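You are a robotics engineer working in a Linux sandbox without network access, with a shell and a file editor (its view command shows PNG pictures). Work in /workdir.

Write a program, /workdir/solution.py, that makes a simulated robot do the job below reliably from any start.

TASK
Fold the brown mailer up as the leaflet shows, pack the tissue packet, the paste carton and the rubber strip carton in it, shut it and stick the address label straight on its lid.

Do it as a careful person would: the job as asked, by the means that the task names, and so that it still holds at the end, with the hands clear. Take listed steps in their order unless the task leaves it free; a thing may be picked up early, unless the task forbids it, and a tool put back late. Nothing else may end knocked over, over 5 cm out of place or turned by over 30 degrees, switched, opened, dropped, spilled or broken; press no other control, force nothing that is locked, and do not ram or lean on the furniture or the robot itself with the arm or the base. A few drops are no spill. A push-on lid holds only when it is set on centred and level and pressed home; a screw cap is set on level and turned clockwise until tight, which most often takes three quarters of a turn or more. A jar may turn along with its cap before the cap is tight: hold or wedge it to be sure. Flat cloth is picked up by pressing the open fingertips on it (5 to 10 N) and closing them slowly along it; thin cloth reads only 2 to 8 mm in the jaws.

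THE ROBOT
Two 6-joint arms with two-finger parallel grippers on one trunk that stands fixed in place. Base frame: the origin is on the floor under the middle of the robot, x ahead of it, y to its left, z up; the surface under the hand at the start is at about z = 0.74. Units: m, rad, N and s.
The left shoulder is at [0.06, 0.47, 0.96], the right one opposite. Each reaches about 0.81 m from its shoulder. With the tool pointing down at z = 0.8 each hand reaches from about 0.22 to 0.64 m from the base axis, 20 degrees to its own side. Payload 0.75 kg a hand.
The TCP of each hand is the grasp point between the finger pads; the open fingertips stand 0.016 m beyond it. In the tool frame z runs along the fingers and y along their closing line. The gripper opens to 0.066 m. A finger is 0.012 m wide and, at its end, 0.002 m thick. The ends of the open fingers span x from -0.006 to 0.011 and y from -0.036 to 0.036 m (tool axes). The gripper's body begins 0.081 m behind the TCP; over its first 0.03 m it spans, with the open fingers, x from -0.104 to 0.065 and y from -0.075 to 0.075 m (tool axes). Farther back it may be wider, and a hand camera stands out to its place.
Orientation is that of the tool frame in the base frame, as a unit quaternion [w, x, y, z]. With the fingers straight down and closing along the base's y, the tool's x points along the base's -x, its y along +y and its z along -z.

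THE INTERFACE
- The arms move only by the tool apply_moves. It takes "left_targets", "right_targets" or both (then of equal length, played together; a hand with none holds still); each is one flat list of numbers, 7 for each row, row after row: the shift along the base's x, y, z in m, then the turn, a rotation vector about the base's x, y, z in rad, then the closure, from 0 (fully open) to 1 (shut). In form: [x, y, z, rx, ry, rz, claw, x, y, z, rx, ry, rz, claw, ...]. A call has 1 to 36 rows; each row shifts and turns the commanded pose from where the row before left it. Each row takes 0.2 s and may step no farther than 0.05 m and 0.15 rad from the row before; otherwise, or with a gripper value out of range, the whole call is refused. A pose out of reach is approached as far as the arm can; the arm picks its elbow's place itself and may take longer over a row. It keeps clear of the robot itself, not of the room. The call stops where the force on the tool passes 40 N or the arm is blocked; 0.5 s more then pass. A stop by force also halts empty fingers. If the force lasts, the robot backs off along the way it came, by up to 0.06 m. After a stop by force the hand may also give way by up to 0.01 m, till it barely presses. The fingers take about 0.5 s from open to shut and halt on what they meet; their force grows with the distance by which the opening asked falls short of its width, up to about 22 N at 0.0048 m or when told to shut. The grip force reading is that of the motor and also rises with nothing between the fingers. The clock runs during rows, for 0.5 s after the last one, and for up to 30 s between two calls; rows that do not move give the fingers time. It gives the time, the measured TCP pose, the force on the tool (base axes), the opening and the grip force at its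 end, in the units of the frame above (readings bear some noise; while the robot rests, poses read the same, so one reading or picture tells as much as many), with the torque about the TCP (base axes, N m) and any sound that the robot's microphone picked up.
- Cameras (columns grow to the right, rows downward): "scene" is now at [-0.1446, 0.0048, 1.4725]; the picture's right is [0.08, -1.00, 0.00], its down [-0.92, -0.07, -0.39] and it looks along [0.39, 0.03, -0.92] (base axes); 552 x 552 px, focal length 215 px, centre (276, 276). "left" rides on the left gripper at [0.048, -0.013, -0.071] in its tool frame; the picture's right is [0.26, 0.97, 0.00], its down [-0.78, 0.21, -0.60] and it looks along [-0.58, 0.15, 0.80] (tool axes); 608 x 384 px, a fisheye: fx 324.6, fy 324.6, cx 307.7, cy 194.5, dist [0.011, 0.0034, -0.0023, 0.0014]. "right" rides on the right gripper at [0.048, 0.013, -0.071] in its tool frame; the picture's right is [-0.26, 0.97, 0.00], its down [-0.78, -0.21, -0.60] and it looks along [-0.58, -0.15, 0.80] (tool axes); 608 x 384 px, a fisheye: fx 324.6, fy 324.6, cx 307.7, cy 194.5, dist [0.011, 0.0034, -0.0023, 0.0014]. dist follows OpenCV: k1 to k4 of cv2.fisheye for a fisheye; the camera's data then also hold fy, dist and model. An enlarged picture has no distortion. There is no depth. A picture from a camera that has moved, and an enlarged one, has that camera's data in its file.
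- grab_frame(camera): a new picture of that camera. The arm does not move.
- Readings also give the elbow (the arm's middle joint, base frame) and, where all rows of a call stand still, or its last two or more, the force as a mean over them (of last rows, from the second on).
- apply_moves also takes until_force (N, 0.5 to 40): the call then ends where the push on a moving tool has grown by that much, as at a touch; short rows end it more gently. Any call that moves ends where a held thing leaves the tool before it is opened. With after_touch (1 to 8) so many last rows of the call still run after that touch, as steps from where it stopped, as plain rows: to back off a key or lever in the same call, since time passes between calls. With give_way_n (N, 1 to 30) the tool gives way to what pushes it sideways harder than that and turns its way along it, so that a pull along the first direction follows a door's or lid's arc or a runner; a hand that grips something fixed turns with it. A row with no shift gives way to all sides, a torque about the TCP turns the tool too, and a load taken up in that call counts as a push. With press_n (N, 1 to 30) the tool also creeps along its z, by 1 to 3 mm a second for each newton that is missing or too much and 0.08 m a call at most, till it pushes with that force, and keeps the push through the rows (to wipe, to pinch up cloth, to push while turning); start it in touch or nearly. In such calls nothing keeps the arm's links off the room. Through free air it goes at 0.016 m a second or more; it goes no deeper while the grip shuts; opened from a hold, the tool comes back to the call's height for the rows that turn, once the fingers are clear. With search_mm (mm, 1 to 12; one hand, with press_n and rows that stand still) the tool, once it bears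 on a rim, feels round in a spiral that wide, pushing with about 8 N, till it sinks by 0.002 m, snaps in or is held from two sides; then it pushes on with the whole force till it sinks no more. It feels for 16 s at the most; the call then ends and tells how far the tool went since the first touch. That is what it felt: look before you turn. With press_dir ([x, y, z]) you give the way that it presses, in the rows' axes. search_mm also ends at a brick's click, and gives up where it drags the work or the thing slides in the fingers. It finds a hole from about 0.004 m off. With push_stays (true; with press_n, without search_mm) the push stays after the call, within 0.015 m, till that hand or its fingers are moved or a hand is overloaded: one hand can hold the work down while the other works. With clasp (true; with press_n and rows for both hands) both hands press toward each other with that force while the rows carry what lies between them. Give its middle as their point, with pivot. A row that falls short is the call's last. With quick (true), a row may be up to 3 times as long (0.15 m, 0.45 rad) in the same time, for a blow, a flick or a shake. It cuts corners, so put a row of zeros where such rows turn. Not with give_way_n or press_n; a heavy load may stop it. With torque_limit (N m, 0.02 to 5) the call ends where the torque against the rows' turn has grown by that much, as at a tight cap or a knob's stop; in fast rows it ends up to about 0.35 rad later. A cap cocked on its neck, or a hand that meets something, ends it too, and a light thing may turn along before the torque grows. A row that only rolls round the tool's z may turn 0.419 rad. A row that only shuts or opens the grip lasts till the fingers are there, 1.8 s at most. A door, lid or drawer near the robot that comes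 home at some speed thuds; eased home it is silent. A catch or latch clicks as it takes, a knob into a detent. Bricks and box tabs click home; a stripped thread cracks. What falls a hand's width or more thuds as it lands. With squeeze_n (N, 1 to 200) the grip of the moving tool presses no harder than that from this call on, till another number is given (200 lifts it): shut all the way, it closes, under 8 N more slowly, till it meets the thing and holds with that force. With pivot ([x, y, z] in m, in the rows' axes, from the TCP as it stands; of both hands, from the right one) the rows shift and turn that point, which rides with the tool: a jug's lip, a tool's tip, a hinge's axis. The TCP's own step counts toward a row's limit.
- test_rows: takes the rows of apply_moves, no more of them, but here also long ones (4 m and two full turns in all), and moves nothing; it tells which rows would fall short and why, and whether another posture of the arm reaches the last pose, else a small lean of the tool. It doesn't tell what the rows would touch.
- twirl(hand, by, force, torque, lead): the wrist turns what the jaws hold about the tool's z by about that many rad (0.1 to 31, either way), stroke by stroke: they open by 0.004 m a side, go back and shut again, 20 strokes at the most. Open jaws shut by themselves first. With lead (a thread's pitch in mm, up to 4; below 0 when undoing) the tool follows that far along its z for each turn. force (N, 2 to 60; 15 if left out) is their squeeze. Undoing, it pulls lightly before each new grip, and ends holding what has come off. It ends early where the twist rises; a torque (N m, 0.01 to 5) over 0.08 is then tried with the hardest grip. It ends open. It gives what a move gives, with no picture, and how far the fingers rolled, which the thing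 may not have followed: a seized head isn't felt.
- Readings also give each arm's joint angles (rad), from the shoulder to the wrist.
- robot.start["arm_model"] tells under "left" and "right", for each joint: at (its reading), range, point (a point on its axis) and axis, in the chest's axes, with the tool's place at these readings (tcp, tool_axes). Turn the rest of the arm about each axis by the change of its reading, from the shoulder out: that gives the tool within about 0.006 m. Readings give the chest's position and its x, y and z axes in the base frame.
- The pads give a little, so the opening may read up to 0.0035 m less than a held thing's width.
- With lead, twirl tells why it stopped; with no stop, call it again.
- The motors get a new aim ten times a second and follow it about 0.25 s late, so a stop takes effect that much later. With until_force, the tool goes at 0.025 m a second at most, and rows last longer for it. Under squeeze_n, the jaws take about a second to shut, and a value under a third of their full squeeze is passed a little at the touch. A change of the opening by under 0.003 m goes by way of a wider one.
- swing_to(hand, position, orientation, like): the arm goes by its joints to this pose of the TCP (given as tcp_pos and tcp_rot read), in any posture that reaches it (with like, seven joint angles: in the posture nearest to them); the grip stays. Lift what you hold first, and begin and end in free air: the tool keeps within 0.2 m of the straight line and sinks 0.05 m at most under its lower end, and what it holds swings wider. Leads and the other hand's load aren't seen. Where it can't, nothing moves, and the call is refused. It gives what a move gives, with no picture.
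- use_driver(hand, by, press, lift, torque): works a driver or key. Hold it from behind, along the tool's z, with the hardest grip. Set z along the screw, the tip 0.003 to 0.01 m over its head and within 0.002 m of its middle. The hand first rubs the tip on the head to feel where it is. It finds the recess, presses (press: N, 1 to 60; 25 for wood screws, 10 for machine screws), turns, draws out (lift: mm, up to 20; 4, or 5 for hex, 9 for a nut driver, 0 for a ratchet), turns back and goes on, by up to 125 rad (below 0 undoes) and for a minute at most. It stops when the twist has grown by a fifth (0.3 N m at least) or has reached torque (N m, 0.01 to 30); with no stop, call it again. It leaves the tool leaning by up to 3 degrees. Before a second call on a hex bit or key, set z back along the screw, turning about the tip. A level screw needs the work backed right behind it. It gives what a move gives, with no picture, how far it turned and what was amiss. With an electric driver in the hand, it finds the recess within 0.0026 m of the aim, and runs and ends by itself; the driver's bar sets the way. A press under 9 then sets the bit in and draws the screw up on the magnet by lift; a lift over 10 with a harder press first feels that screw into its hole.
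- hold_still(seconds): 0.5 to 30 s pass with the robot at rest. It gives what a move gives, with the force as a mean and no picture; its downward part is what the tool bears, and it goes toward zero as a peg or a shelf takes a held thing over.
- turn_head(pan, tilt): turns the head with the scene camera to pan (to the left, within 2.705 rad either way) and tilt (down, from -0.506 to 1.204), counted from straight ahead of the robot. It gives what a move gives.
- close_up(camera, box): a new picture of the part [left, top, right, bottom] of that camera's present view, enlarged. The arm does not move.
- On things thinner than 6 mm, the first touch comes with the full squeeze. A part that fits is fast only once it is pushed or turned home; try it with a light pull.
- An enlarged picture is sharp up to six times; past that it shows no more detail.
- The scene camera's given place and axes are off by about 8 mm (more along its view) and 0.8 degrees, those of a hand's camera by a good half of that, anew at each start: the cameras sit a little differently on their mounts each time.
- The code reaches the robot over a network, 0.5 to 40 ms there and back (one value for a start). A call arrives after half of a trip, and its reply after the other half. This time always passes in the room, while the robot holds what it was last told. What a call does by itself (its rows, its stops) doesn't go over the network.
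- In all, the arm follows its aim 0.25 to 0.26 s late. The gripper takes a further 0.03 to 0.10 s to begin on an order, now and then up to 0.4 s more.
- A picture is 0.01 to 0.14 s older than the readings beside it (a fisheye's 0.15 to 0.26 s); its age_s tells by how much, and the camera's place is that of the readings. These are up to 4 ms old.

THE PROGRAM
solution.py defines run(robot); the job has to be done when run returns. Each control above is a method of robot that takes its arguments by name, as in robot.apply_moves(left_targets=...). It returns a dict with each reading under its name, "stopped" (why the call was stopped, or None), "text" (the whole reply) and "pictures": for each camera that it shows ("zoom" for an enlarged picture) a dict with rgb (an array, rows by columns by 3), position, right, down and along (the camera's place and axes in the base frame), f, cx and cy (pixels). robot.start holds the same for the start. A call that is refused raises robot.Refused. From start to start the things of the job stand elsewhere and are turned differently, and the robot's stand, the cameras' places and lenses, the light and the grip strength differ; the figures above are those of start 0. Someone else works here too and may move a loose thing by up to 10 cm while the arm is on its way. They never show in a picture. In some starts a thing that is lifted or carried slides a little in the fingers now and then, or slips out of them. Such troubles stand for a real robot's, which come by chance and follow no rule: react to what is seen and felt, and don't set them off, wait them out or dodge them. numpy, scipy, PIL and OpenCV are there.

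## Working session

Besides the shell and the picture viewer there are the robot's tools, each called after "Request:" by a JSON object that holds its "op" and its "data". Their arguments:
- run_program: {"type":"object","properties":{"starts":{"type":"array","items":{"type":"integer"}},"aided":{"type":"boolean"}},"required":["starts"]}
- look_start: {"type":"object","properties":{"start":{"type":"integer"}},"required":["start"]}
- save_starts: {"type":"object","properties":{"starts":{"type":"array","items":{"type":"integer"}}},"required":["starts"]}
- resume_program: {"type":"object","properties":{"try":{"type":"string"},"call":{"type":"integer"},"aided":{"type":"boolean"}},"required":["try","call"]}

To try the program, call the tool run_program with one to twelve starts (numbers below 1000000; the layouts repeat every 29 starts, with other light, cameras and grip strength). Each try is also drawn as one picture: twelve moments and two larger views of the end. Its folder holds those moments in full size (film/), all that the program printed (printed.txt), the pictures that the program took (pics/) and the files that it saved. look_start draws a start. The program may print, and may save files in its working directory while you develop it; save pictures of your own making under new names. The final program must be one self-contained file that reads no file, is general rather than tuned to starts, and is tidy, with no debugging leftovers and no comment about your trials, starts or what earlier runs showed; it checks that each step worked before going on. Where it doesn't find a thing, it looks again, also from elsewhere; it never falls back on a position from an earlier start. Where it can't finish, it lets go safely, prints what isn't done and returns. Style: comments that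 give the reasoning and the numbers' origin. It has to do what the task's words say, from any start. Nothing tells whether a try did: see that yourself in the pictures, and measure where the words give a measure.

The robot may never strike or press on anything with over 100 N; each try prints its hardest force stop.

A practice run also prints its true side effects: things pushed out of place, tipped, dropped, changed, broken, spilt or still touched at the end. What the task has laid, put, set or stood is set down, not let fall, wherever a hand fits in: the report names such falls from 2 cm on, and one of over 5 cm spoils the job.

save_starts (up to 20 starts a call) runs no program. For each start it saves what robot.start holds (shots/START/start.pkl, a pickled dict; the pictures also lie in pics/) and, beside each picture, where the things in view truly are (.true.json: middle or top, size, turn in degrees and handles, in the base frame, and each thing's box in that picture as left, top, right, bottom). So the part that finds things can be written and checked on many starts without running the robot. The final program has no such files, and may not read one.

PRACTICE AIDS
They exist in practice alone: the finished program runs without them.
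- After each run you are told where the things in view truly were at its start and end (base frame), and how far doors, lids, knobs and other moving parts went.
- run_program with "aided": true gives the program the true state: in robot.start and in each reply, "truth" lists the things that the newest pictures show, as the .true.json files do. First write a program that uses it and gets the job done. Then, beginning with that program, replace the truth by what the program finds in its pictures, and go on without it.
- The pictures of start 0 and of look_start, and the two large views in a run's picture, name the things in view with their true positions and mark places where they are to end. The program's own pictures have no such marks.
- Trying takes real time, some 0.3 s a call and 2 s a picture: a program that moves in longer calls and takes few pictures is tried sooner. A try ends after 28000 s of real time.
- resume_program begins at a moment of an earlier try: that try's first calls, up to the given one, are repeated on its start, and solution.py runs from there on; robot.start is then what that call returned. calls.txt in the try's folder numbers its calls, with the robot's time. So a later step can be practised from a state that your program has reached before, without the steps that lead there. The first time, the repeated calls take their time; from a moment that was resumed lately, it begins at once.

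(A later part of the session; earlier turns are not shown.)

Request:
{"op": "run_program", "data": {"starts": [0,14,1,3,5,8,11,15,18,28], "aided": true}}

```text
start 0: the program ran to its end; ended at 1372 s after 503 calls; force stops 1, the hardest at 40 N; side effects: none; picture: runs/091_start0/film.png
truly, at the start (base frame, m): brown mailer middle [0.244, 0.014, 0.75], turned -90.0 degrees; tissue packet middle [0.465, 0.354, 0.757], turned -59.0 degrees; brown mailer inside top [0.248, 0.014, 0.752], turned -90.0 degrees; paste carton middle [0.433, 0.242, 0.758], turned 9.0 degrees; rubber strip carton middle [0.368, 0.419, 0.757], turned 106.0 degrees; address label middle [0.314, -0.306, 0.824], turned -90.0 degrees; brown mailer back wall middle [0.32, 0.014, 0.75], turned to -0.0 degrees (shut 90.0, open 0.0); brown mailer right back ear middle [0.318, -0.097, 0.75], turned to 0.0 degrees (shut 90.0, open 0.0); brown mailer right lid wing middle [0.394, -0.09, 0.75], turned to 0.0 degrees (shut 90.0, open 0.0); brown mailer lid middle [0.395, 0.013, 0.75], turned to -0.0 degrees (shut 90.0, open 0.0); packing board middle [0.316, 0.014, 0.744], turned -90.0 degrees; brown mailer right outer wall middle [0.243, -0.108, 0.75], turned to 0.0 degrees (shut 90.0, open 0.0); brown mailer tuck flap middle [0.466, 0.013, 0.75], turned to -0.0 degrees (shut 90.0, open 0.0); brown mailer right wall top middle [0.243, -0.141, 0.75], turned to -0.0 degrees (shut 90.0, open 0.0); brown mailer left lid wing middle [0.396, 0.116, 0.75], turned to 0.0 degrees (shut 90.0, open 0.0); brown mailer left back ear middle [0.319, 0.124, 0.75], turned to 0.0 degrees (shut 90.0, open 0.0)
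truly, at the end (base frame, m): brown mailer middle [0.378, 0.014, 0.75], turned -90.0 degrees; rubber strip carton middle [0.359, -0.032, 0.76], turned -89.0 degrees; address label middle [0.38, -0.006, 0.808], turned -88.0 degrees; label feeder middle [0.375, -0.308, 0.786], turned -89.0 degrees; bare wing panel middle [0.289, -0.595, 0.753], turned 90.0 degrees; bare tail panel middle [0.29, -0.67, 0.753], turned -90.0 degrees; ring weight middle [0.42, -0.61, 0.75], turned -90.0 degrees; ring weight middle [0.485, -0.61, 0.75], turned -90.0 degrees; ring weight middle [0.42, -0.675, 0.75], turned -90.0 degrees; brown mailer left wall top middle [0.377, 0.104, 0.809], turned to 78.1 degrees (shut 90.0, open 0.0); bare wing panel middle [0.289, -0.75, 0.753], turned -90.0 degrees; brown mailer left front ear middle [0.346, 0.104, 0.781], turned to 89.4 degrees (shut 90.0, open 0.0); brown mailer left outer wall middle [0.377, 0.107, 0.78], turned to 89.6 degrees (shut 90.0, open 0.0); brown mailer left inner wall middle [0.377, 0.1, 0.782], turned to 101.0 degrees (shut 90.0, open 0.0); brown mailer left lid wing middle [0.379, 0.095, 0.785], turned to 93.0 degrees (shut 90.0, open 0.0); bare fin panel middle [0.436, -0.745, 0.753], turned -90.0 degrees
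truly, parts that move: brown mailer back wall turns from 90 (shut) to 0 (open) degrees: -0 at the start, -0 to 144 on the way, 91.2 at the end; brown mailer right back ear turns from 90 (shut) to 0 (open) degrees: 0 at the start, -5.7 to 153.6 on the way, 89.4 at the end; brown mailer right lid wing turns from 90 (shut) to 0 (open) degrees: 0 at the start, -5.5 to 162.1 on the way, 94.9 at the end; brown mailer lid turns from 90 (shut) to 0 (open) degrees: -0 at the start, -1.7 to 91.7 on the way, 91.7 at the end; brown mailer right outer wall turns from 90 (shut) to 0 (open) degrees: 0 at the start, 0 to 90.4 on the way, 89.5 at the end; brown mailer tuck flap turns from 90 (shut) to 0 (open) degrees: -0 at the start, -0 to 108.2 on the way, 87.6 at the end; brown mailer right wall top turns from 90 (shut) to 0 (open) degrees: -0 at the start, -0 to 85.3 on the way, 85.3 at the end; brown mailer left lid wing turns from 90 (shut) to 0 (open) degrees: 0 at the start, -2.3 to 164.4 on the way, 93 at the end
blank [244.1 16.5] [8, 7] [80, 80]
 L39  (243 16 0)  
 L58  (243 16 0)  
<aside 64> L83 lw=13 (245 16 0)  
 L104 B=46 lw=19 (390 13 5)  
 L121 B=84 (387 13 5)  
<back 123> L148 F=90 B=71 lfe=-16 rfe=-19 (388 21 5) d[-2.7 2.2]0.3 
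<walls 150> L159 F=96 lw=15 (388 17 2)  
 L170 lfe=92 rfe=-31 (390 20 3)  
 L183 F=90 B=82 lbe=17 (380 22 8)  
 L190 F=95 lw=19 (384 18 5)  
 L202 F=90 B=67 lbe=89 (387 23 7) d[-2.4 2.3]0.9 
 L210 F=95 lw=14 (393 21 4) d[-2.1 2.2]0.9 
 L220 rfe=91 (394 18 4)  
 L232 F=90 rbe=90 (398 19 6)  
<ears 234> L247 lo=48 rbe=95 (394 16 -0)  q0.62
   STOP 255 row 31 (left hand): the held thing left the tool; the comma
     in ['roll_side', 'fold_side'] l[10 88 24] w14 F[3 -5 -1]
   SOUND 259 heard: click
 L264 B=78 lw=18 lo=89 rbe=89 (395 17 -1)  
<left 266>   STOP 274 row 32 (right hand): the force on the tool passed its limit
     in ['raise_side', 'fold_side'] r[-17 -186 45] w65 F[-18 -12 32]
folding the right side wall: stopped in row 32 (right hand): the force on the tool passed its limit at 40 N
 L281  (391 19 1) d[-2.6 1.9]0.7 q0.67
 L297 rfe=87 ro=44 (395 14 0)  q0.66
   SOUND 311 heard: click
 L318 B=90 lw=-2 ro=89 (368 15 0)  
<right 320>    END CLEARANCE 331 left -0.006
 L339  (369 15 1)  
 L361 F=83 (368 15 1)  q0.64
 L384  (368 15 1)  q0.64
   t[32.2 -1.9]89/0 p[0.5 29.4]89/0 r[-15.3 -46.4]89/0
<packed 388> L406 Tk=52 lw=94 (374 18 3)  q0.59
 L422 rw=95 (373 18 2) d[-2.2 2.1]1.0 q0.62
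<flaps 424> L439 Lid=88 Tk=91 (376 18 1)  
   F=81 box[1 -2 -1]
<shut 443>    END CLEARANCE 455 right -0.004
   white z94 [0.4 -15.9] -1.9
 L498  (377 18 1)  
   white z61 [1.7 -19.9] 1.6
   F=80 lw=93 lp[1 57] box[2 -2 -1]
<label 503>The mailer is folded, packed, shut and labelled.

start 14: the program ran to its end; ended at 871 s after 331 calls; force stops 0; side effects: none; picture: runs/091_start14/film.png
truly, at the start (base frame, m): brown mailer middle [0.391, -0.117, 0.75], turned -90.0 degrees; tissue packet middle [0.559, 0.278, 0.757], turned 71.0 degrees; brown mailer inside top [0.395, -0.117, 0.752], turned -90.0 degrees; paste carton middle [0.428, 0.303, 0.758], turned -174.0 degrees; rubber strip carton middle [0.442, 0.24, 0.757], turned 36.0 degrees; address label middle [0.461, -0.437, 0.824], turned -90.0 degrees; brown mailer front wall middle [0.314, -0.116, 0.75], turned to 0.0 degrees (shut 90.0, open 0.0); brown mailer right front ear middle [0.315, -0.227, 0.75], turned to -0.0 degrees (shut 90.0, open 0.0); brown mailer right outer wall middle [0.39, -0.239, 0.75], turned to 0.0 degrees (shut 90.0, open 0.0); brown mailer left front ear middle [0.316, -0.006, 0.75], turned to -0.0 degrees (shut 90.0, open 0.0); brown mailer left inner wall middle [0.392, 0.069, 0.75], turned to -0.0 degrees (shut 90.0, open 0.0); brown mailer back wall middle [0.467, -0.117, 0.75], turned to -0.0 degrees (shut 90.0, open 0.0); packing board middle [0.463, -0.117, 0.744], turned -90.0 degrees; brown mailer right wall top middle [0.39, -0.272, 0.75], turned to -0.0 degrees (shut 90.0, open 0.0); brown mailer left wall top middle [0.392, 0.038, 0.75], turned to -0.0 degrees (shut 90.0, open 0.0); brown mailer left outer wall middle [0.391, 0.006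, 0.75], turned to 0.0 degrees (shut 90.0, open 0.0)
truly, at the end (base frame, m): brown mailer middle [0.367, 0.018, 0.75], turned -90.0 degrees; tissue packet middle [0.397, 0.02, 0.76], turned -90.0 degrees; brown mailer inside top [0.371, 0.018, 0.752], turned -90.0 degrees; paste carton middle [0.428, 0.303, 0.758], turned -174.0 degrees; rubber strip carton middle [0.442, 0.24, 0.757], turned 36.0 degrees; address label middle [0.461, -0.437, 0.824], turned -90.0 degrees; label feeder middle [0.522, -0.437, 0.786], turned -90.0 degrees; brown mailer left lid wing middle [0.423, 0.122, 0.854], turned to -2.7 degrees (shut 90.0, open 0.0); brown mailer left wall top middle [0.366, 0.109, 0.809], turned to 88.8 degrees (shut 90.0, open 0.0); brown mailer left outer wall middle [0.366, 0.112, 0.78], turned to 89.5 degrees (shut 90.0, open 0.0); brown mailer right lid wing middle [0.425, -0.084, 0.854], turned to -4.4 degrees (shut 90.0, open 0.0); brown mailer left inner wall middle [0.366, 0.105, 0.78], turned to 90.4 degrees (shut 90.0, open 0.0); brown mailer left back ear middle [0.395, 0.109, 0.779], turned to 89.4 degrees (shut 90.0, open 0.0); brown mailer right wall top middle [0.367, -0.072, 0.809], turned to 82.1 degrees (shut 90.0, open 0.0); bare wing panel middle [0.439, -0.745, 0.753], turned 90.0 degrees; brown mailer right outer wall middle [0.367, -0.075, 0.78], turned to 89.6 degrees (shut 90.0, open 0.0)
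truly, parts that move: brown mailer front wall turns from 90 (shut) to 0 (open) degrees: 0 at the start, 0 to 144.3 on the way, 90.8 at the end; brown mailer right front ear turns from 90 (shut) to 0 (open) degrees: -0 at the start, -9.6 to 156.2 on the way, 89.4 at the end; brown mailer right outer wall turns from 90 (shut) to 0 (open) degrees: 0 at the start, 0 to 90.5 on the way, 89.6 at the end; brown mailer left front ear turns from 90 (shut) to 0 (open) degrees: -0 at the start, -22.3 to 153.3 on the way, 89.4 at the end; brown mailer left inner wall turns from 90 (shut) to 0 (open) degrees: -0 at the start, -0 to 105.7 on the way, 90.4 at the end; brown mailer back wall turns from 90 (shut) to 0 (open) degrees: -0 at the start, -0.1 to 144.8 on the way, 85.5 at the end; brown mailer right wall top turns from 90 (shut) to 0 (open) degrees: -0 at the start, -0 to 83.1 on the way, 82.1 at the end; brown mailer left wall top turns from 90 (shut) to 0 (open) degrees: -0 at the start, -0 to 91.6 on the way, 88.8 at the end
blank [393.2 -120.5] [6, 8] [78, 80]
 L39  (393 -120 -1)  
<aside 45> L68 rfe=6/-0 (393 -119 -0)  
 L92 B=85 rfe=8/1 rw=14 (388 -118 -1)  
<back 94> L115 F=87 B=74 (391 -118 -1)  
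<walls 117> L121 lfe=-12 rbe=-12 (393 -118 -1)  
 L131 lfe=91 rbe=-16/-7 (392 -119 -1)  
 L143 B=68 lbe=93 (392 -120 -1)  
 L149 F=91 (393 -119 -1)  
 L159 rfe=92 (393 -119 -1)  
 L173 F=87 B=76 rbe=89 (396 -116 0)  
<ears 175> L190 lo=47 (397 -120 -0)  
   SOUND 199 heard: click
 L204 B=86 lo=89 rw=-5 (397 -117 -1)  
<left 206> L220 rfe=97 ro=47 (397 16 0)  
   SOUND 228 heard: click
 L237 F=91 ro=89 (370 15 -0)  
<right 239> L259  (370 15 -0)  
packing the goods: the paste carton isn't where it was
 L270  (369 15 -0)  
packing the goods: the paste carton isn't where it was
 L281  (370 15 -0)  
packing the goods: the paste carton isn't where it was
 L292  (369 15 -0)  
packing the goods: the paste carton isn't where it was
 L304  (369 15 -0)  
packing the goods: the paste carton isn't where it was
 L315  (369 15 -0)  
packing the goods: the paste carton isn't where it was
 L326  (369 15 -0)  
Gave up: packing the goods didn't succeed. Not done: packing the goods; folding the lid's tuck and wings; shutting the lid; sticking the label on

start 1: the program ran to its end; ended at 956 s after 340 calls; force stops 0; side effects: parcel front is still touched; parcel right inner is still touched; picture: runs/091_start1/film.png
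truly, at the start (base frame, m): brown mailer middle [0.341, -0.078, 0.75], turned -89.0 degrees; tissue packet middle [0.436, 0.253, 0.757], turned 22.0 degrees; brown mailer inside top [0.345, -0.078, 0.752], turned -89.0 degrees; paste carton middle [0.464, 0.117, 0.758], turned -34.0 degrees; rubber strip carton middle [0.56, 0.254, 0.757], turned 76.0 degrees; address label middle [0.416, -0.397, 0.824], turned -89.0 degrees; brown mailer left inner wall middle [0.339, 0.108, 0.75], turned to -0.0 degrees (shut 90.0, open 0.0); brown mailer left wall top middle [0.339, 0.077, 0.75], turned to -0.0 degrees (shut 90.0, open 0.0); brown mailer left outer wall middle [0.34, 0.045, 0.75], turned to 0.0 degrees (shut 90.0, open 0.0); brown mailer left back ear middle [0.415, 0.033, 0.75], turned to 0.0 degrees (shut 90.0, open 0.0); brown mailer left front ear middle [0.265, 0.032, 0.75], turned to -0.0 degrees (shut 90.0, open 0.0); brown mailer right outer wall middle [0.342, -0.2, 0.75], turned to 0.0 degrees (shut 90.0, open 0.0); brown mailer left lid wing middle [0.491, 0.026, 0.75], turned to 0.0 degrees (shut 90.0, open 0.0); brown mailer right front ear middle [0.267, -0.189, 0.75], turned to -0.0 degrees (shut 90.0, open 0.0); brown mailer right wall top middle [0.342, -0.233, 0.75], turned to -0.0 degrees (shut 90.0, open 0.0); brown mailer front wall middle [0.265, -0.079, 0.75], turned to 0.0 degrees (shut 90.0, open 0.0)
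truly, at the end (base frame, m): brown mailer middle [0.261, 0.472, 0.933], turned -95.0 degrees; brown mailer inside top [0.265, 0.471, 0.933], turned -95.0 degrees; paste carton middle [0.272, 0.501, 0.936], turned 85.0 degrees; address label middle [0.417, -0.397, 0.824], turned -89.0 degrees; brown mailer right inner wall middle [0.27, 0.388, 0.971], turned to 91.2 degrees (shut 90.0, open 0.0); brown mailer right front ear middle [0.244, 0.389, 0.988], turned to 89.2 degrees (shut 90.0, open 0.0); brown mailer front wall middle [0.234, 0.481, 0.985], turned to 81.5 degrees (shut 90.0, open 0.0); brown mailer right wall top middle [0.285, 0.387, 0.995], turned to 88.1 degrees (shut 90.0, open 0.0); brown mailer right outer wall middle [0.269, 0.381, 0.971], turned to 89.3 degrees (shut 90.0, open 0.0); brown mailer back wall middle [0.318, 0.466, 0.931], turned to 86.1 degrees (shut 90.0, open 0.0); brown mailer lid middle [0.364, 0.471, 0.99], turned to -0.8 degrees (shut 90.0, open 0.0); brown mailer right lid wing middle [0.356, 0.369, 1.004], turned to -2.3 degrees (shut 90.0, open 0.0); brown mailer left inner wall middle [0.285, 0.559, 0.947], turned to 98.4 degrees (shut 90.0, open 0.0); brown mailer left front ear middle [0.259, 0.567, 0.963], turned to 89.3 degrees (shut 90.0, open 0.0); brown mailer left wall top middle [0.301, 0.565, 0.97], turned to 80.8 degrees (shut 90.0, open 0.0); brown mailer left outer wall middle [0.285, 0.566, 0.945], turned to 89.5 degrees (shut 90.0, open 0.0)
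truly, parts that move: brown mailer left inner wall turns from 90 (shut) to 0 (open) degrees: -0 at the start, -0 to 108.5 on the way, 98.4 at the end; brown mailer left wall top turns from 90 (shut) to 0 (open) degrees: -0 at the start, -0 to 81.3 on the way, 80.8 at the end; brown mailer left outer wall turns from 90 (shut) to 0 (open) degrees: 0 at the start, 0 to 90.5 on the way, 89.5 at the end; brown mailer left back ear turns from 90 (shut) to 0 (open) degrees: 0 at the start, -11.7 to 150.1 on the way, 89.4 at the end; brown mailer left front ear turns from 90 (shut) to 0 (open) degrees: -0 at the start, -41.2 to 156.8 on the way, 89.3 at the end; brown mailer right outer wall turns from 90 (shut) to 0 (open) degrees: 0 at the start, 0 to 90.5 on the way, 89.3 at the end; brown mailer left lid wing turns from 90 (shut) to 0 (open) degrees: 0 at the start, -0.1 to 1.4 on the way, 1 at the end; brown mailer right front ear turns from 90 (shut) to 0 (open) degrees: -0 at the start, -20.6 to 154.2 on the way, 89.2 at the end
blank [345.2 -81.3] [8, 8] [80, 80]
 L39  (345 -81 0)  
 L59  (345 -81 0)  
<aside 65> L88 rfe=7/-0 rw=17 (346 -81 1)  
 L107 B=45 (390 -80 -4)  
 L124 B=87 rfe=7/0 rw=12 (388 -82 -4)  
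<back 126> L145 F=90 B=75 lfe=-22 rfe=-22 (390 -82 -4)  
<walls 147> L153  (393 -85 -2)  
 L163 lfe=92 (394 -84 -2)  
 L175 B=70 lfe=97 lbe=88 (397 -86 -4)  
 L181  (389 -81 -3)  
 L191 rfe=91 (390 -84 -3)  
 L205 B=79 rbe=85 rw=20 (395 -83 -2)  
<ears 207> L221 lfe=89 lo=48 (396 -84 -1)  
   STOP 229 row 32 (left hand): the held thing left the tool; the comma
     in ['roll_side', 'fold_side'] l[8 88 23] w13 F[8 -16 -6]
   SOUND 233 heard: click
 L238 B=87 lo=89 rw=-1 (396 -84 -1)  
<left 240> L252 rfe=86 ro=47 (397 16 0)  
   STOP 258 row 31 (right hand): the held thing left the tool; the comm
     in ['roll_side', 'fold_side'] r[4 -87 21] w15 F[6 11 -2]
   SOUND 265 heard: click
 L272 ro=89 (369 13 -0)  
<right 274> L291  (370 13 0)  
 L315 F=85 (369 13 0)  
   ABOVE 335
 L338  (369 13 0) d[143 -443.6]5.0 TILT33 q-0.11
Gave up: the mailer can't be made out. Not done: packing the goods; folding the lid's tuck and wings; shutting the lid; sticking the label on

start 3: the program ran to its end; ended at 1379 s after 489 calls; force stops 0; side effects: none; picture: runs/091_start3/film.png
truly, at the start (base frame, m): brown mailer middle [0.348, 0.025, 0.75], turned -90.0 degrees; tissue packet middle [0.453, 0.263, 0.757], turned 4.0 degrees; brown mailer inside top [0.352, 0.025, 0.752], turned -90.0 degrees; paste carton middle [0.427, 0.388, 0.758], turned 147.0 degrees; rubber strip carton middle [0.322, 0.302, 0.757], turned 105.0 degrees; address label middle [0.421, -0.295, 0.824], turned -90.0 degrees; brown mailer front wall middle [0.272, 0.025, 0.75], turned to 0.0 degrees (shut 90.0, open 0.0); brown mailer right front ear middle [0.273, -0.085, 0.75], turned to -0.0 degrees (shut 90.0, open 0.0); brown mailer left inner wall middle [0.348,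 0.211, 0.75], turned to -0.0 degrees (shut 90.0, open 0.0); brown mailer right outer wall middle [0.348, -0.097, 0.75], turned to 0.0 degrees (shut 90.0, open 0.0); brown mailer right wall top middle [0.348, -0.13, 0.75], turned to -0.0 degrees (shut 90.0, open 0.0); brown mailer left wall top middle [0.348, 0.18, 0.75], turned to -0.0 degrees (shut 90.0, open 0.0); brown mailer back wall middle [0.425, 0.025, 0.75], turned to -0.0 degrees (shut 90.0, open 0.0); brown mailer left back ear middle [0.423, 0.136, 0.75], turned to 0.0 degrees (shut 90.0, open 0.0); brown mailer right back ear middle [0.423, -0.085, 0.75], turned to 0.0 degrees (shut 90.0, open 0.0); packing board middle [0.42, 0.025, 0.744], turned -90.0 degrees
truly, at the end (base frame, m): brown mailer middle [0.378, 0.038, 0.75], turned -76.0 degrees; tissue packet middle [0.408, 0.047, 0.76], turned -76.0 degrees; brown mailer inside top [0.382, 0.039, 0.752], turned -76.0 degrees; paste carton middle [0.374, 0.067, 0.761], turned -76.0 degrees; rubber strip carton middle [0.38, -0.009, 0.76], turned -75.0 degrees; address label middle [0.421, -0.295, 0.824], turned -90.0 degrees; bare wing panel middle [0.39, -0.595, 0.753], turned 90.0 degrees; label feeder middle [0.482, -0.295, 0.786], turned -90.0 degrees; bare tail panel middle [0.39, -0.67, 0.753], turned -90.0 degrees; brown mailer left lid wing middle [0.404, 0.128, 0.852], turned to 94.1 degrees (shut 90.0, open 0.0); brown mailer left wall top middle [0.356, 0.125, 0.809], turned to 81.2 degrees (shut 90.0, open 0.0); brown mailer left outer wall middle [0.355, 0.128, 0.78], turned to 89.5 degrees (shut 90.0, open 0.0); ring weight middle [0.52, -0.61, 0.75], turned -90.0 degrees; brown mailer left back ear middle [0.392, 0.134, 0.783],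 turned to 89.7 degrees (shut 90.0, open 0.0); brown mailer left front ear middle [0.329, 0.118, 0.778], turned to 89.4 degrees (shut 90.0, open 0.0); brown mailer left inner wall middle [0.357, 0.121, 0.781], turned to 98.0 degrees (shut 90.0, open 0.0)
truly, parts that move: brown mailer front wall turns from 90 (shut) to 0 (open) degrees: 0 at the start, 0 to 146 on the way, 88.7 at the end; brown mailer right front ear turns from 90 (shut) to 0 (open) degrees: -0 at the start, -27.1 to 155.8 on the way, 89.4 at the end; brown mailer left inner wall turns from 90 (shut) to 0 (open) degrees: -0 at the start, -0 to 110.3 on the way, 98 at the end; brown mailer right outer wall turns from 90 (shut) to 0 (open) degrees: 0 at the start, 0 to 90.5 on the way, 89.6 at the end; brown mailer right wall top turns from 90 (shut) to 0 (open) degrees: -0 at the start, -0 to 80.7 on the way, 78.2 at the end; brown mailer left wall top turns from 90 (shut) to 0 (open) degrees: -0 at the start, -0 to 83.6 on the way, 81.2 at the end; brown mailer back wall turns from 90 (shut) to 0 (open) degrees: -0 at the start, -0 to 146.6 on the way, 70.7 at the end; brown mailer left back ear turns from 90 (shut) to 0 (open) degrees: 0 at the start, -24.1 to 149.1 on the way, 89.7 at the end
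blank [345 26.1] [8, 8] [80, 80]
 L39  (345 26 -0)  
 L57  (345 26 -0)  
 L82  (344 26 -0)  
<aside 88> L110 lfe=7/-0 lw=13 (345 26 -0)  
 L128 B=46 lbe=7/0 lw=11/18 (390 22 4)  
 L143 B=86 (385 24 3)  
<back 145> L165 F=88 B=75 lfe=-13 rfe=-14 (389 23 3)  
<walls 167> L173 F=93 (391 26 1)  
 L185 lfe=93 (392 28 2)  
 L197 F=88 B=86 lbe=18 (384 29 7)  
 L204 F=94 (390 27 4)  
 L216 F=88 B=67 lbe=88 lw=20 (392 30 5)  
 L224 F=94 (395 30 2)  
 L234 rfe=92 (396 29 4)  
   UNSETTLED 240 r at[76.3 -112.1 12.7] e0[-7.6 5.9 -6.2] e[-9.2 4.8 -4.9]
folding the right ears in: a hand met something on its way
 L246 F=88 (396 29 4)  
 L252  (396 29 2)  
 L265 B=72 rbe=91 (397 29 4)  
<ears 267> L281 lo=48 (395 26 -0)  
   STOP 288 row 31 (left hand): the held thing left the tool; the comma
     in ['roll_side', 'fold_side'] l[5 89 20] w12 F[6 -11 -5]
   SOUND 292 heard: click
 L297 lw=27 lo=89 (396 27 -0)  
<left 299> L315 ro=49 (395 29 0)  
   STOP 322 row 30 (right hand): the held thing left the tool; the comm
     in ['roll_side', 'fold_side'] r[6 -89 21] w16 F[4 9 -4]
   SOUND 326 heard: click
 L333 Lid=15 lw=19 ro=89 (369 18 1)  
<right 335> L353  (369 18 1)  
 L374  (364 20 2)  
 L396  (364 20 2)  
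   t[31.5 1.9]89/0 p[3.4 29.9]89/0 r[-17.1 -44.5]90/0
<packed 400> L417 Tk=53 lw=94 (366 16 3)  
 L434 rw=94 (363 17 2)  
<flaps 436> L452  (375 39 14)  
shutting the lid: the right hand can't reach [0.4 0 0.9]
 L460  (375 39 14)  
shutting the lid: the right hand can't reach [0.4 0 0.9]
 L468  (375 39 14)  
shutting the lid: the right hand can't reach [0.4 0 0.9]
 L478  (375 39 14)  
shutting the lid: the right hand can't reach [0.4 0 0.9]
 L487  (374 39 14)  
Gave up: shutting the lid didn't succeed. Not done: shutting the lid; sticking the label on

start 5: the program ran to its end; ended at 1229 s after 450 calls; force stops 0; side effects: none; picture: runs/091_start5/film.png
truly, at the start (base frame, m): brown mailer middle [0.337, -0.053, 0.75], turned -90.0 degrees; tissue packet middle [0.355, 0.3, 0.757], turned -66.0 degrees; brown mailer inside top [0.341, -0.053, 0.752], turned -90.0 degrees; paste carton middle [0.332, 0.21, 0.758], turned 1.0 degrees; rubber strip carton middle [0.561, 0.298, 0.757], turned -103.0 degrees; address label middle [0.41, -0.373, 0.824], turned -90.0 degrees; brown mailer right outer wall middle [0.337, -0.176, 0.75], turned to 0.0 degrees (shut 90.0, open 0.0); brown mailer front wall middle [0.261, -0.053, 0.75], turned to 0.0 degrees (shut 90.0, open 0.0); brown mailer back wall middle [0.414, -0.053, 0.75], turned to -0.0 degrees (shut 90.0, open 0.0); brown mailer right front ear middle [0.262, -0.164, 0.75], turned to -0.0 degrees (shut 90.0, open 0.0); brown mailer right back ear middle [0.412, -0.163, 0.75], turned to 0.0 degrees (shut 90.0, open 0.0); brown mailer right wall top middle [0.337, -0.208, 0.75], turned to -0.0 degrees (shut 90.0, open 0.0); packing board middle [0.409, -0.053, 0.744], turned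 -90.0 degrees; brown mailer right inner wall middle [0.338, -0.24, 0.75], turned to -0.0 degrees (shut 90.0, open 0.0); brown mailer lid middle [0.488, -0.053, 0.75], turned to -0.0 degrees (shut 90.0, open 0.0); brown mailer right lid wing middle [0.489, -0.156, 0.75], turned to 0.0 degrees (shut 90.0, open 0.0)
truly, at the end (base frame, m): brown mailer middle [0.368, 0.01, 0.75], turned -90.0 degrees; rubber strip carton middle [0.35, -0.032, 0.76], turned -90.0 degrees; address label middle [0.371, -0.011, 0.809], turned -88.0 degrees; label feeder middle [0.472, -0.372, 0.786], turned -90.0 degrees; bare wing panel middle [0.39, -0.695, 0.753], turned 90.0 degrees; brown mailer left wall top middle [0.368, 0.1, 0.809], turned to 87.7 degrees (shut 90.0, open 0.0); brown mailer left front ear middle [0.338, 0.1, 0.78], turned to 89.3 degrees (shut 90.0, open 0.0); brown mailer left outer wall middle [0.368, 0.103, 0.78], turned to 89.5 degrees (shut 90.0, open 0.0); brown mailer right wall top middle [0.368, -0.081, 0.809], turned to 86.8 degrees (shut 90.0, open 0.0); brown mailer left inner wall middle [0.368, 0.096, 0.781], turned to 91.6 degrees (shut 90.0, open 0.0); brown mailer left lid wing middle [0.37, 0.09, 0.785], turned to 94.0 degrees (shut 90.0, open 0.0); brown mailer right front ear middle [0.338, -0.081, 0.78], turned to 89.4 degrees (shut 90.0, open 0.0); brown mailer right outer wall middle [0.368, -0.084, 0.78], turned to 89.5 degrees (shut 90.0, open 0.0); brown mailer right inner wall middle [0.368, -0.077, 0.781], turned to 92.5 degrees (shut 90.0, open 0.0); brown mailer right lid wing middle [0.37, -0.071, 0.785], turned to 93.1 degrees (shut 90.0, open 0.0); bare tail panel middle [0.39, -0.77, 0.753], turned -90.0 degrees
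truly, parts that move: brown mailer right outer wall turns from 90 (shut) to 0 (open) degrees: 0 at the start, -1.2 to 90.5 on the way, 89.5 at the end; brown mailer front wall turns from 90 (shut) to 0 (open) degrees: 0 at the start, 0 to 147.4 on the way, 83.2 at the end; brown mailer back wall turns from 90 (shut) to 0 (open) degrees: -0 at the start, -0 to 146.1 on the way, 91.3 at the end; brown mailer right front ear turns from 90 (shut) to 0 (open) degrees: -0 at the start, -14.5 to 158.8 on the way, 89.4 at the end; brown mailer right back ear turns from 90 (shut) to 0 (open) degrees: 0 at the start, -22.7 to 143.9 on the way, 89.4 at the end; brown mailer right wall top turns from 90 (shut) to 0 (open) degrees: -0 at the start, -0 to 86.8 on the way, 86.8 at the end; brown mailer right inner wall turns from 90 (shut) to 0 (open) degrees: -0 at the start, -0 to 107.5 on the way, 92.5 at the end; brown mailer lid turns from 90 (shut) to 0 (open) degrees: -0 at the start, -3.1 to 91.6 on the way, 91.6 at the end
blank [339.5 -50.1] [8, 8] [80, 80]
 L39  (339 -50 0)  
 L56  (339 -50 0)  
<aside 62> L84 rfe=7/-0 (340 -50 1)  
 L105 B=45 rw=7/17 (388 -48 -4)  
 L120 B=86 rfe=7/0 rw=13 (384 -50 -3)  
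<back 122> L145 F=89 B=74 lfe=-15 rfe=-14 (386 -50 -3)  
<walls 147> L156 F=94 (392 -52 -2)  
 L166 lfe=92 rbe=-1/-9 (394 -50 -2)  
 L178 F=89 lbe=90 (396 -50 -2)  
 L185 F=94 (390 -48 -2)  
 L195 rfe=95 (392 -51 -2)  
 L207 F=89 B=79 lfe=97 rbe=84 (397 -49 -0)  
<ears 209> L223 lo=48 (397 -52 0)  
   STOP 229 row 32 (left hand): the held thing left the tool; the comma
     in ['roll_side', 'fold_side'] l[7 87 23] w15 F[5 -10 -3]
   SOUND 233 heard: click
 L238 B=86 lo=89 rw=-2 (397 -50 -1)  
<left 240> L253 rfe=87 ro=48 (397 17 0)  
   SOUND 260 heard: click
 L268 ro=89 (368 14 0)  
<right 270> L294  (367 14 0)  
 L315  (363 15 1)  
 L334  (363 15 1)  
   t[29.4 2.6]88/0 p[-0.3 32.9]90/0 r[-16.1 -41.9]90/0
<packed 338> L355 Tk=54 lw=94 (366 11 2)  
 L372 rw=93 (367 13 1)  
<flaps 374> L389 Lid=88 Tk=90 (368 13 -0)  
   F=83 B=91 lw=94 lp[2 57] box[1 0 0]
<shut 393>    END CLEARANCE 409 right -0.003
   off addres [-3 0.4] -2
   white z94 [0.4 -15.7] -1.8
 L445  (369 13 -0)  
   white z61 [2.8 -21.5] 2.4
   F=83 lw=94 rw=93 lp[2 57] box[1 0 0]
<label 450>The mailer is folded, packed, shut and labelled.

start 8: the program ran to its end; ended at 1259 s after 467 calls; force stops 0; side effects: none; picture: runs/091_start8/film.png
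truly, at the start (base frame, m): brown mailer middle [0.386, 0.007, 0.75], turned -90.0 degrees; tissue packet middle [0.566, 0.284, 0.757], turned 43.0 degrees; brown mailer inside top [0.39, 0.007, 0.752], turned -90.0 degrees; paste carton middle [0.362, 0.39, 0.758], turned -48.0 degrees; rubber strip carton middle [0.32, 0.261, 0.757], turned 66.0 degrees; address label middle [0.46, -0.313, 0.824], turned -90.0 degrees; brown mailer right front ear middle [0.312, -0.104, 0.75], turned to -0.0 degrees (shut 90.0, open 0.0); brown mailer front wall middle [0.31, 0.006, 0.75], turned to 0.0 degrees (shut 90.0, open 0.0); brown mailer right outer wall middle [0.387, -0.116, 0.75], turned to 0.0 degrees (shut 90.0, open 0.0); brown mailer right wall top middle [0.387, -0.148, 0.75], turned to -0.0 degrees (shut 90.0, open 0.0); brown mailer right inner wall middle [0.387, -0.179, 0.75], turned to -0.0 degrees (shut 90.0, open 0.0); brown mailer right back ear middle [0.461, -0.103, 0.75], turned to 0.0 degrees (shut 90.0, open 0.0); brown mailer left front ear middle [0.31, 0.117, 0.75], turned to -0.0 degrees (shut 90.0, open 0.0); brown mailer back wall middle [0.463, 0.007, 0.75], turned to -0.0 degrees (shut 90.0, open 0.0); packing board middle [0.458, 0.007, 0.744], turned -90.0 degrees; brown mailer left outer wall middle [0.385, 0.129, 0.75], turned to 0.0 degrees (shut 90.0, open 0.0)
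truly, at the end (base frame, m): brown mailer middle [0.359, 0.013, 0.75], turned -92.0 degrees; rubber strip carton middle [0.339, -0.032, 0.76], turned 87.0 degrees; address label middle [0.362, -0.008, 0.808], turned -89.0 degrees; bare wing panel middle [0.439, -0.595, 0.753], turned 90.0 degrees; label feeder middle [0.521, -0.312, 0.786], turned -90.0 degrees; bare tail panel middle [0.44, -0.67, 0.753], turned -90.0 degrees; brown mailer left wall top middle [0.361, 0.103, 0.809], turned to 82.2 degrees (shut 90.0, open 0.0); brown mailer left front ear middle [0.332, 0.104, 0.779], turned to 89.4 degrees (shut 90.0, open 0.0); brown mailer left outer wall middle [0.361, 0.107, 0.78], turned to 89.6 degrees (shut 90.0, open 0.0); brown mailer left inner wall middle [0.361, 0.1, 0.781], turned to 97.0 degrees (shut 90.0, open 0.0); brown mailer right wall top middle [0.356, -0.077, 0.809], turned to 87.5 degrees (shut 90.0, open 0.0); brown mailer left lid wing middle [0.362, 0.094, 0.785], turned to 93.7 degrees (shut 90.0, open 0.0); ring weight middle [0.57, -0.61, 0.75], turned -90.0 degrees; brown mailer right front ear middle [0.327, -0.076, 0.779], turned to 89.5 degrees (shut 90.0, open 0.0); brown mailer right outer wall middle [0.356, -0.08, 0.78], turned to 89.5 degrees (shut 90.0, open 0.0); brown mailer right inner wall middle [0.356, -0.073, 0.781], turned to 91.7 degrees (shut 90.0, open 0.0)
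truly, parts that move: brown mailer right front ear turns from 90 (shut) to 0 (open) degrees: -0 at the start, -14.2 to 156 on the way, 89.5 at the end; brown mailer front wall turns from 90 (shut) to 0 (open) degrees: 0 at the start, 0 to 147.4 on the way, 86.4 at the end; brown mailer right outer wall turns from 90 (shut) to 0 (open) degrees: 0 at the start, -3.4 to 90.5 on the way, 89.5 at the end; brown mailer right wall top turns from 90 (shut) to 0 (open) degrees: -0 at the start, -0 to 87.5 on the way, 87.5 at the end; brown mailer right inner wall turns from 90 (shut) to 0 (open) degrees: -0 at the start, -0 to 109.2 on the way, 91.7 at the end; brown mailer right back ear turns from 90 (shut) to 0 (open) degrees: 0 at the start, -23.7 to 149 on the way, 89.4 at the end; brown mailer left front ear turns from 90 (shut) to 0 (open) degrees: -0 at the start, -29.9 to 157 on the way, 89.4 at the end; brown mailer back wall turns from 90 (shut) to 0 (open) degrees: -0 at the start, -0 to 146.4 on the way, 91.3 at the end
blank [389.8 2] [8, 7] [80, 80]
 L39  (390 2 -0)  
 L59  (390 2 -0)  
 L78  (389 2 -0)  
<aside 84> L107 rw=15 (391 1 0)  
 L130 B=86 (390 -0 0)  
<back 132> L154 F=89 B=74 lfe=-15 rfe=-15 (392 0 1)  
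<walls 156> L160  (391 -1 0)  
 L170 lfe=94 (391 0 0)  
 L181 lbe=92 (391 0 -0)  
 L186  (390 -0 -0)  
 L197 rfe=92 (390 -1 -0)  
 L210 rbe=87 (392 1 1)  
<ears 212> L226 lfe=98 lo=48 (397 -2 -1)  
   SOUND 236 heard: click
 L241 B=86 lo=89 rw=-2 (398 -1 -1)  
<left 243> L259 rfe=98 ro=48 (395 16 0)  
   STOP 264 row 32 (right hand): the held thing left the tool; the comm
     in ['roll_side', 'fold_side'] r[4 -90 20] w13 F[4 10 -4]
   SOUND 268 heard: click
 L276 ro=89 (370 15 1)  
<right 278>packing the goods: it isn't in the fingers
 L294  (370 15 1)  
 L313  (370 15 1)  
 L335  (368 16 1)  
 L358  (368 16 1)  
   t[29 -3.6]92/0 p[-0.3 30.1]91/0 r[-16.9 -45.6]91/0
<packed 362> L379 Tk=52 lw=94 (370 13 3)  
 L394 rw=96 (369 14 2)  
<flaps 396> L413 Lid=89 Tk=89 (361 10 -2)  
   F=85 B=91 lw=94 lp[1 57] box[0 -1 0]
<shut 417>   off addres [-2.7 0.6] -4
   white z94 [-1 -15.4] -2.1
 L462  (362 8 -2)  
   white z61 [3.4 -20.5] 2.8
   F=85 lw=94 lp[1 57] box[1 0 0]
<label 467>The mailer is folded, packed, shut and labelled.

start 11: the program ran to its end; ended at 1214 s after 425 calls; force stops 0; side effects: none; picture: runs/091_start11/film.png
truly, at the start (base frame, m): brown mailer middle [0.383, 0.026, 0.75], turned -89.0 degrees; tissue packet middle [0.542, 0.45, 0.757], turned -112.0 degrees; brown mailer inside top [0.387, 0.026, 0.752], turned -89.0 degrees; paste carton middle [0.579, 0.311, 0.758], turned -102.0 degrees; rubber strip carton middle [0.383, 0.425, 0.757], turned 90.0 degrees; address label middle [0.458, -0.293, 0.824], turned -89.0 degrees; brown mailer right front ear middle [0.309, -0.085, 0.75], turned to -0.0 degrees (shut 90.0, open 0.0); brown mailer right outer wall middle [0.384, -0.096, 0.75], turned to 0.0 degrees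 (shut 90.0, open 0.0); brown mailer front wall middle [0.307, 0.025, 0.75], turned to 0.0 degrees (shut 90.0, open 0.0); brown mailer right wall top middle [0.384, -0.129, 0.75], turned to -0.0 degrees (shut 90.0, open 0.0); brown mailer right back ear middle [0.459, -0.084, 0.75], turned to 0.0 degrees (shut 90.0, open 0.0); brown mailer right inner wall middle [0.385, -0.16, 0.75], turned to -0.0 degrees (shut 90.0, open 0.0); brown mailer back wall middle [0.459, 0.027, 0.75], turned to -0.0 degrees (shut 90.0, open 0.0); packing board middle [0.455, 0.027, 0.744], turned -89.0 degrees; brown mailer left inner wall middle [0.381, 0.212, 0.75], turned to -0.0 degrees (shut 90.0, open 0.0); brown mailer left wall top middle [0.381, 0.181, 0.75], turned to -0.0 degrees (shut 90.0, open 0.0)
truly, at the end (base frame, m): brown mailer middle [0.413, 0.051, 0.75], turned -79.0 degrees; tissue packet middle [0.444, 0.052, 0.76], turned 101.0 degrees; brown mailer inside top [0.416, 0.052, 0.752], turned -79.0 degrees; paste carton middle [0.413, 0.089, 0.765], turned -79.0 degrees; rubber strip carton middle [0.417, 0.005, 0.76], turned -78.0 degrees; address label middle [0.459, -0.293, 0.824], turned -89.0 degrees; bare wing panel middle [0.44, -0.595, 0.753], turned 90.0 degrees; label feeder middle [0.519, -0.292, 0.786], turned -89.0 degrees; brown mailer left lid wing middle [0.425, 0.135, 0.849], turned to 97.2 degrees (shut 90.0, open 0.0); brown mailer left wall top middle [0.395, 0.14, 0.809], turned to 81.3 degrees (shut 90.0, open 0.0); bare tail panel middle [0.44, -0.67, 0.753], turned -90.0 degrees; brown mailer left front ear middle [0.364, 0.134, 0.781], turned to 89.3 degrees (shut 90.0, open 0.0); brown mailer left outer wall middle [0.395, 0.143, 0.78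], turned to 89.4 degrees (shut 90.0, open 0.0); brown mailer left inner wall middle [0.396, 0.136, 0.781], turned to 97.9 degrees (shut 90.0, open 0.0); brown mailer left back ear middle [0.426, 0.146, 0.781], turned to 89.3 degrees (shut 90.0, open 0.0); ring weight middle [0.57, -0.61, 0.75], turned -90.0 degrees
truly, parts that move: brown mailer right front ear turns from 90 (shut) to 0 (open) degrees: -0 at the start, -32.5 to 156.6 on the way, 89.3 at the end; brown mailer right outer wall turns from 90 (shut) to 0 (open) degrees: 0 at the start, 0 to 90.4 on the way, 89.5 at the end; brown mailer front wall turns from 90 (shut) to 0 (open) degrees: 0 at the start, 0 to 145.5 on the way, 80.7 at the end; brown mailer right wall top turns from 90 (shut) to 0 (open) degrees: -0 at the start, -0 to 80.7 on the way, 80.2 at the end; brown mailer right back ear turns from 90 (shut) to 0 (open) degrees: 0 at the start, -8.8 to 140 on the way, 89.3 at the end; brown mailer right inner wall turns from 90 (shut) to 0 (open) degrees: -0 at the start, -0 to 112.3 on the way, 99 at the end; brown mailer back wall turns from 90 (shut) to 0 (open) degrees: -0 at the start, -0 to 145.6 on the way, 80.8 at the end; brown mailer left inner wall turns from 90 (shut) to 0 (open) degrees: -0 at the start, -0 to 108.2 on the way, 97.9 at the end
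blank [373.7 34.5] [6, 7] [80, 80]
 L39  (373 34 1)  
 L56  (373 34 1)  
<aside 62> L83 lfe=7/0 (374 34 1)  
 L103 B=47 lw=15 (391 34 3)  
 L118 B=85 (391 34 2)  
<back 120> L141 F=88 B=74 lfe=-13 rfe=-18 (395 33 3)  
<walls 143> L150 F=95 (390 34 2)  
 L160 lfe=92 (392 37 2)  
 L172 F=87 B=79 lbe=84 (395 36 1)  
 L178  (394 37 2)  
 L187 rfe=89 (394 37 2)  
 L201 B=74 rfe=96 rbe=82 (397 39 2)  
<ears 203> L216 lo=47 (395 36 0)  
   STOP 223 row 32 (left hand): the held thing left the tool; the comma
     in ['roll_side', 'fold_side'] l[6 88 21] w13 F[3 -9 -4]
   SOUND 227 heard: click
 L232 B=83 lo=89 (396 38 -0)  
<left 234> L251 ro=47 (396 37 -0)  
   SOUND 261 heard: click
 L268 B=91 lw=0 ro=89 (368 17 1)  
<right 270>    END CLEARANCE 284 left -0.009
 L294 B=80 Tk=71 (382 28 -7)  
 L317 F=81 Tk=82 (382 29 -7)  
 L337 Tk=65 (382 28 -7)  
   t[26.7 -2.8]90/0 p[-16.4 38.4]91/90 r[-20.7 -44.7]91/0
<packed 341> L355 lw=97 (378 26 -6)  
 L369 Tk=71 rw=98 (373 32 -8)  
<flaps 371> L390 Lid=14 Tk=66 (402 60 12)  
shutting the lid: the right hand can't reach [0.4 0 0.9]
 L398 Lid=20 Tk=81 (402 60 12)  
shutting the lid: the right hand can't reach [0.4 0 0.9]
 L406  (402 60 12)  
shutting the lid: the right hand can't reach [0.4 0 0.9]
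 L414  (402 60 12)  
shutting the lid: the right hand can't reach [0.4 0 0.9]
 L422  (402 60 12)  
Gave up: shutting the lid didn't succeed. Not done: shutting the lid; sticking the label on

start 15: the program ran to its end; ended at 1128 s after 433 calls; force stops 1, the hardest at 40 N; side effects: none; picture: runs/091_start15/film.png
truly, at the start (base frame, m): brown mailer middle [0.386, -0.11, 0.75], turned -90.0 degrees; tissue packet middle [0.576, 0.213, 0.757], turned 97.0 degrees; brown mailer inside top [0.39, -0.11, 0.752], turned -90.0 degrees; paste carton middle [0.32, 0.13, 0.758], turned -178.0 degrees; rubber strip carton middle [0.414, 0.203, 0.757], turned -75.0 degrees; address label middle [0.461, -0.43, 0.824], turned -90.0 degrees; brown mailer left inner wall middle [0.385, 0.076, 0.75], turned to -0.0 degrees (shut 90.0, open 0.0); brown mailer left wall top middle [0.385, 0.045, 0.75], turned to -0.0 degrees (shut 90.0, open 0.0); brown mailer left outer wall middle [0.386, 0.012, 0.75], turned to 0.0 degrees (shut 90.0, open 0.0); brown mailer left front ear middle [0.311, 0.0, 0.75], turned to -0.0 degrees (shut 90.0, open 0.0); brown mailer front wall middle [0.31, -0.111, 0.75], turned to 0.0 degrees (shut 90.0, open 0.0); brown mailer right front ear middle [0.312, -0.221, 0.75], turned to -0.0 degrees (shut 90.0, open 0.0); brown mailer left back ear middle [0.461, 0.001, 0.75], turned to 0.0 degrees (shut 90.0, open 0.0); brown mailer right outer wall middle [0.387, -0.233, 0.75], turned to 0.0 degrees (shut 90.0, open 0.0); brown mailer right wall top middle [0.388, -0.265, 0.75], turned to -0.0 degrees (shut 90.0, open 0.0); brown mailer back wall middle [0.463, -0.109, 0.75], turned to -0.0 degrees (shut 90.0,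 open 0.0)
truly, at the end (base frame, m): brown mailer middle [0.385, -0.033, 0.75], turned -59.0 degrees; tissue packet middle [0.411, -0.016, 0.76], turned 121.0 degrees; brown mailer inside top [0.388, -0.031, 0.752], turned -59.0 degrees; paste carton middle [0.373, -0.007, 0.761], turned 121.0 degrees; rubber strip carton middle [0.408, 0.214, 0.757], turned -74.0 degrees; address label middle [0.462, -0.429, 0.824], turned -90.0 degrees; label feeder middle [0.522, -0.428, 0.786], turned -90.0 degrees; brown mailer left lid wing middle [0.387, 0.088, 0.853], turned to -10.1 degrees (shut 90.0, open 0.0); brown mailer right front ear middle [0.404, -0.126, 0.781], turned to 89.6 degrees (shut 90.0, open 0.0); brown mailer right wall top middle [0.431, -0.11, 0.809], turned to 80.9 degrees (shut 90.0, open 0.0); brown mailer right outer wall middle [0.433, -0.113, 0.78], turned to 89.5 degrees (shut 90.0, open 0.0); brown mailer right inner wall middle [0.429, -0.107, 0.781], turned to 98.3 degrees (shut 90.0, open 0.0); bare wing panel middle [0.439, -0.745, 0.753], turned 90.0 degrees; brown mailer right lid wing middle [0.49, -0.09, 0.853], turned to -2.6 degrees (shut 90.0, open 0.0); brown mailer left wall top middle [0.339, 0.045, 0.809], turned to 81.1 degrees (shut 90.0, open 0.0); brown mailer front wall middle [0.34, -0.059, 0.779], turned to 80.4 degrees (shut 90.0, open 0.0)
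truly, parts that move: brown mailer left inner wall turns from 90 (shut) to 0 (open) degrees: -0 at the start, -0 to 109.7 on the way, 98.1 at the end; brown mailer left wall top turns from 90 (shut) to 0 (open) degrees: -0 at the start, -0 to 81.1 on the way, 81.1 at the end; brown mailer left outer wall turns from 90 (shut) to 0 (open) degrees: 0 at the start, 0 to 90.5 on the way, 89.5 at the end; brown mailer left front ear turns from 90 (shut) to 0 (open) degrees: -0 at the start, -23.6 to 157.3 on the way, 89.6 at the end; brown mailer front wall turns from 90 (shut) to 0 (open) degrees: 0 at the start, 0 to 144.8 on the way, 80.4 at the end; brown mailer right front ear turns from 90 (shut) to 0 (open) degrees: -0 at the start, -10.2 to 155.4 on the way, 89.6 at the end; brown mailer left back ear turns from 90 (shut) to 0 (open) degrees: 0 at the start, -10 to 158.9 on the way, 89.4 at the end; brown mailer right outer wall turns from 90 (shut) to 0 (open) degrees: 0 at the start, -0.2 to 90.4 on the way, 89.5 at the end
blank [381.2 -112.7] [5, 5] [80, 80]
 L39  (381 -112 0)  
 L61  (381 -112 0)  
<aside 67> L89  (382 -112 1)  
 L111 rw=20 (384 -112 3)  
 L132 B=86 rw=16 (382 -113 3)  
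<back 134> L155 F=87 B=75 (384 -112 2)  
<walls 157> L165 F=95 rfe=-13 (389 -113 2)  
 L175 lfe=93 (391 -111 1)  
 L186 F=87 Tk=6/0 lbe=93 (392 -110 2)  
 L192  (393 -110 2)  
 L202 F=91 rfe=92 (393 -110 2)  
 L213 F=87 rbe=82 rw=20 (395 -109 2)  
<ears 215> L229 lo=47 (395 -111 -1)  
   SOUND 238 heard: click
 L243 B=86 lo=89 rw=-2 (395 -110 -1)  
<left 245> L258 F=92 rfe=88 ro=47 (395 16 0)  
   SOUND 264 heard: click
 L271 ro=89 (368 13 0)  
<right 273> L296  (369 13 0)  
 L321 F=87 (365 14 1)  
    END CLEARANCE 324 left -0.006
   UNSETTLED 344 l at[-16 -45 27] e0[-5.5 5.7 -16.7] e[-1.9 3.8 -5.4]
packing the goods: a hand met something on its way
   STOP 349 row 2 (left hand): the force on the tool passed its limit a
     in ['get_clear', 'run'] l[44 188 2] w57 F[-4 4 2]
 L354 F=81 (379 -36 31)  
packing the goods: the left hand can't reach [0.4 -0.1 0.8]
 L369  (379 -36 31)  
packing the goods: the left hand can't reach [0.4 -0.1 0.8]
 L390  (379 -36 31)  
packing the goods: the left hand can't reach [0.4 -0.1 0.8]
 L410  (379 -36 31)  
packing the goods: the left hand can't reach [0.4 -0.1 0.8]
 L429  (379 -36 31)  
Gave up: packing the goods didn't succeed. Not done: packing the goods; folding the lid's tuck and wings; shutting the lid; sticking the label on

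start 18: the program ran to its end; ended at 1334 s after 507 calls; force stops 1, the hardest at 40 N; side effects: none; picture: runs/091_start18/film.png
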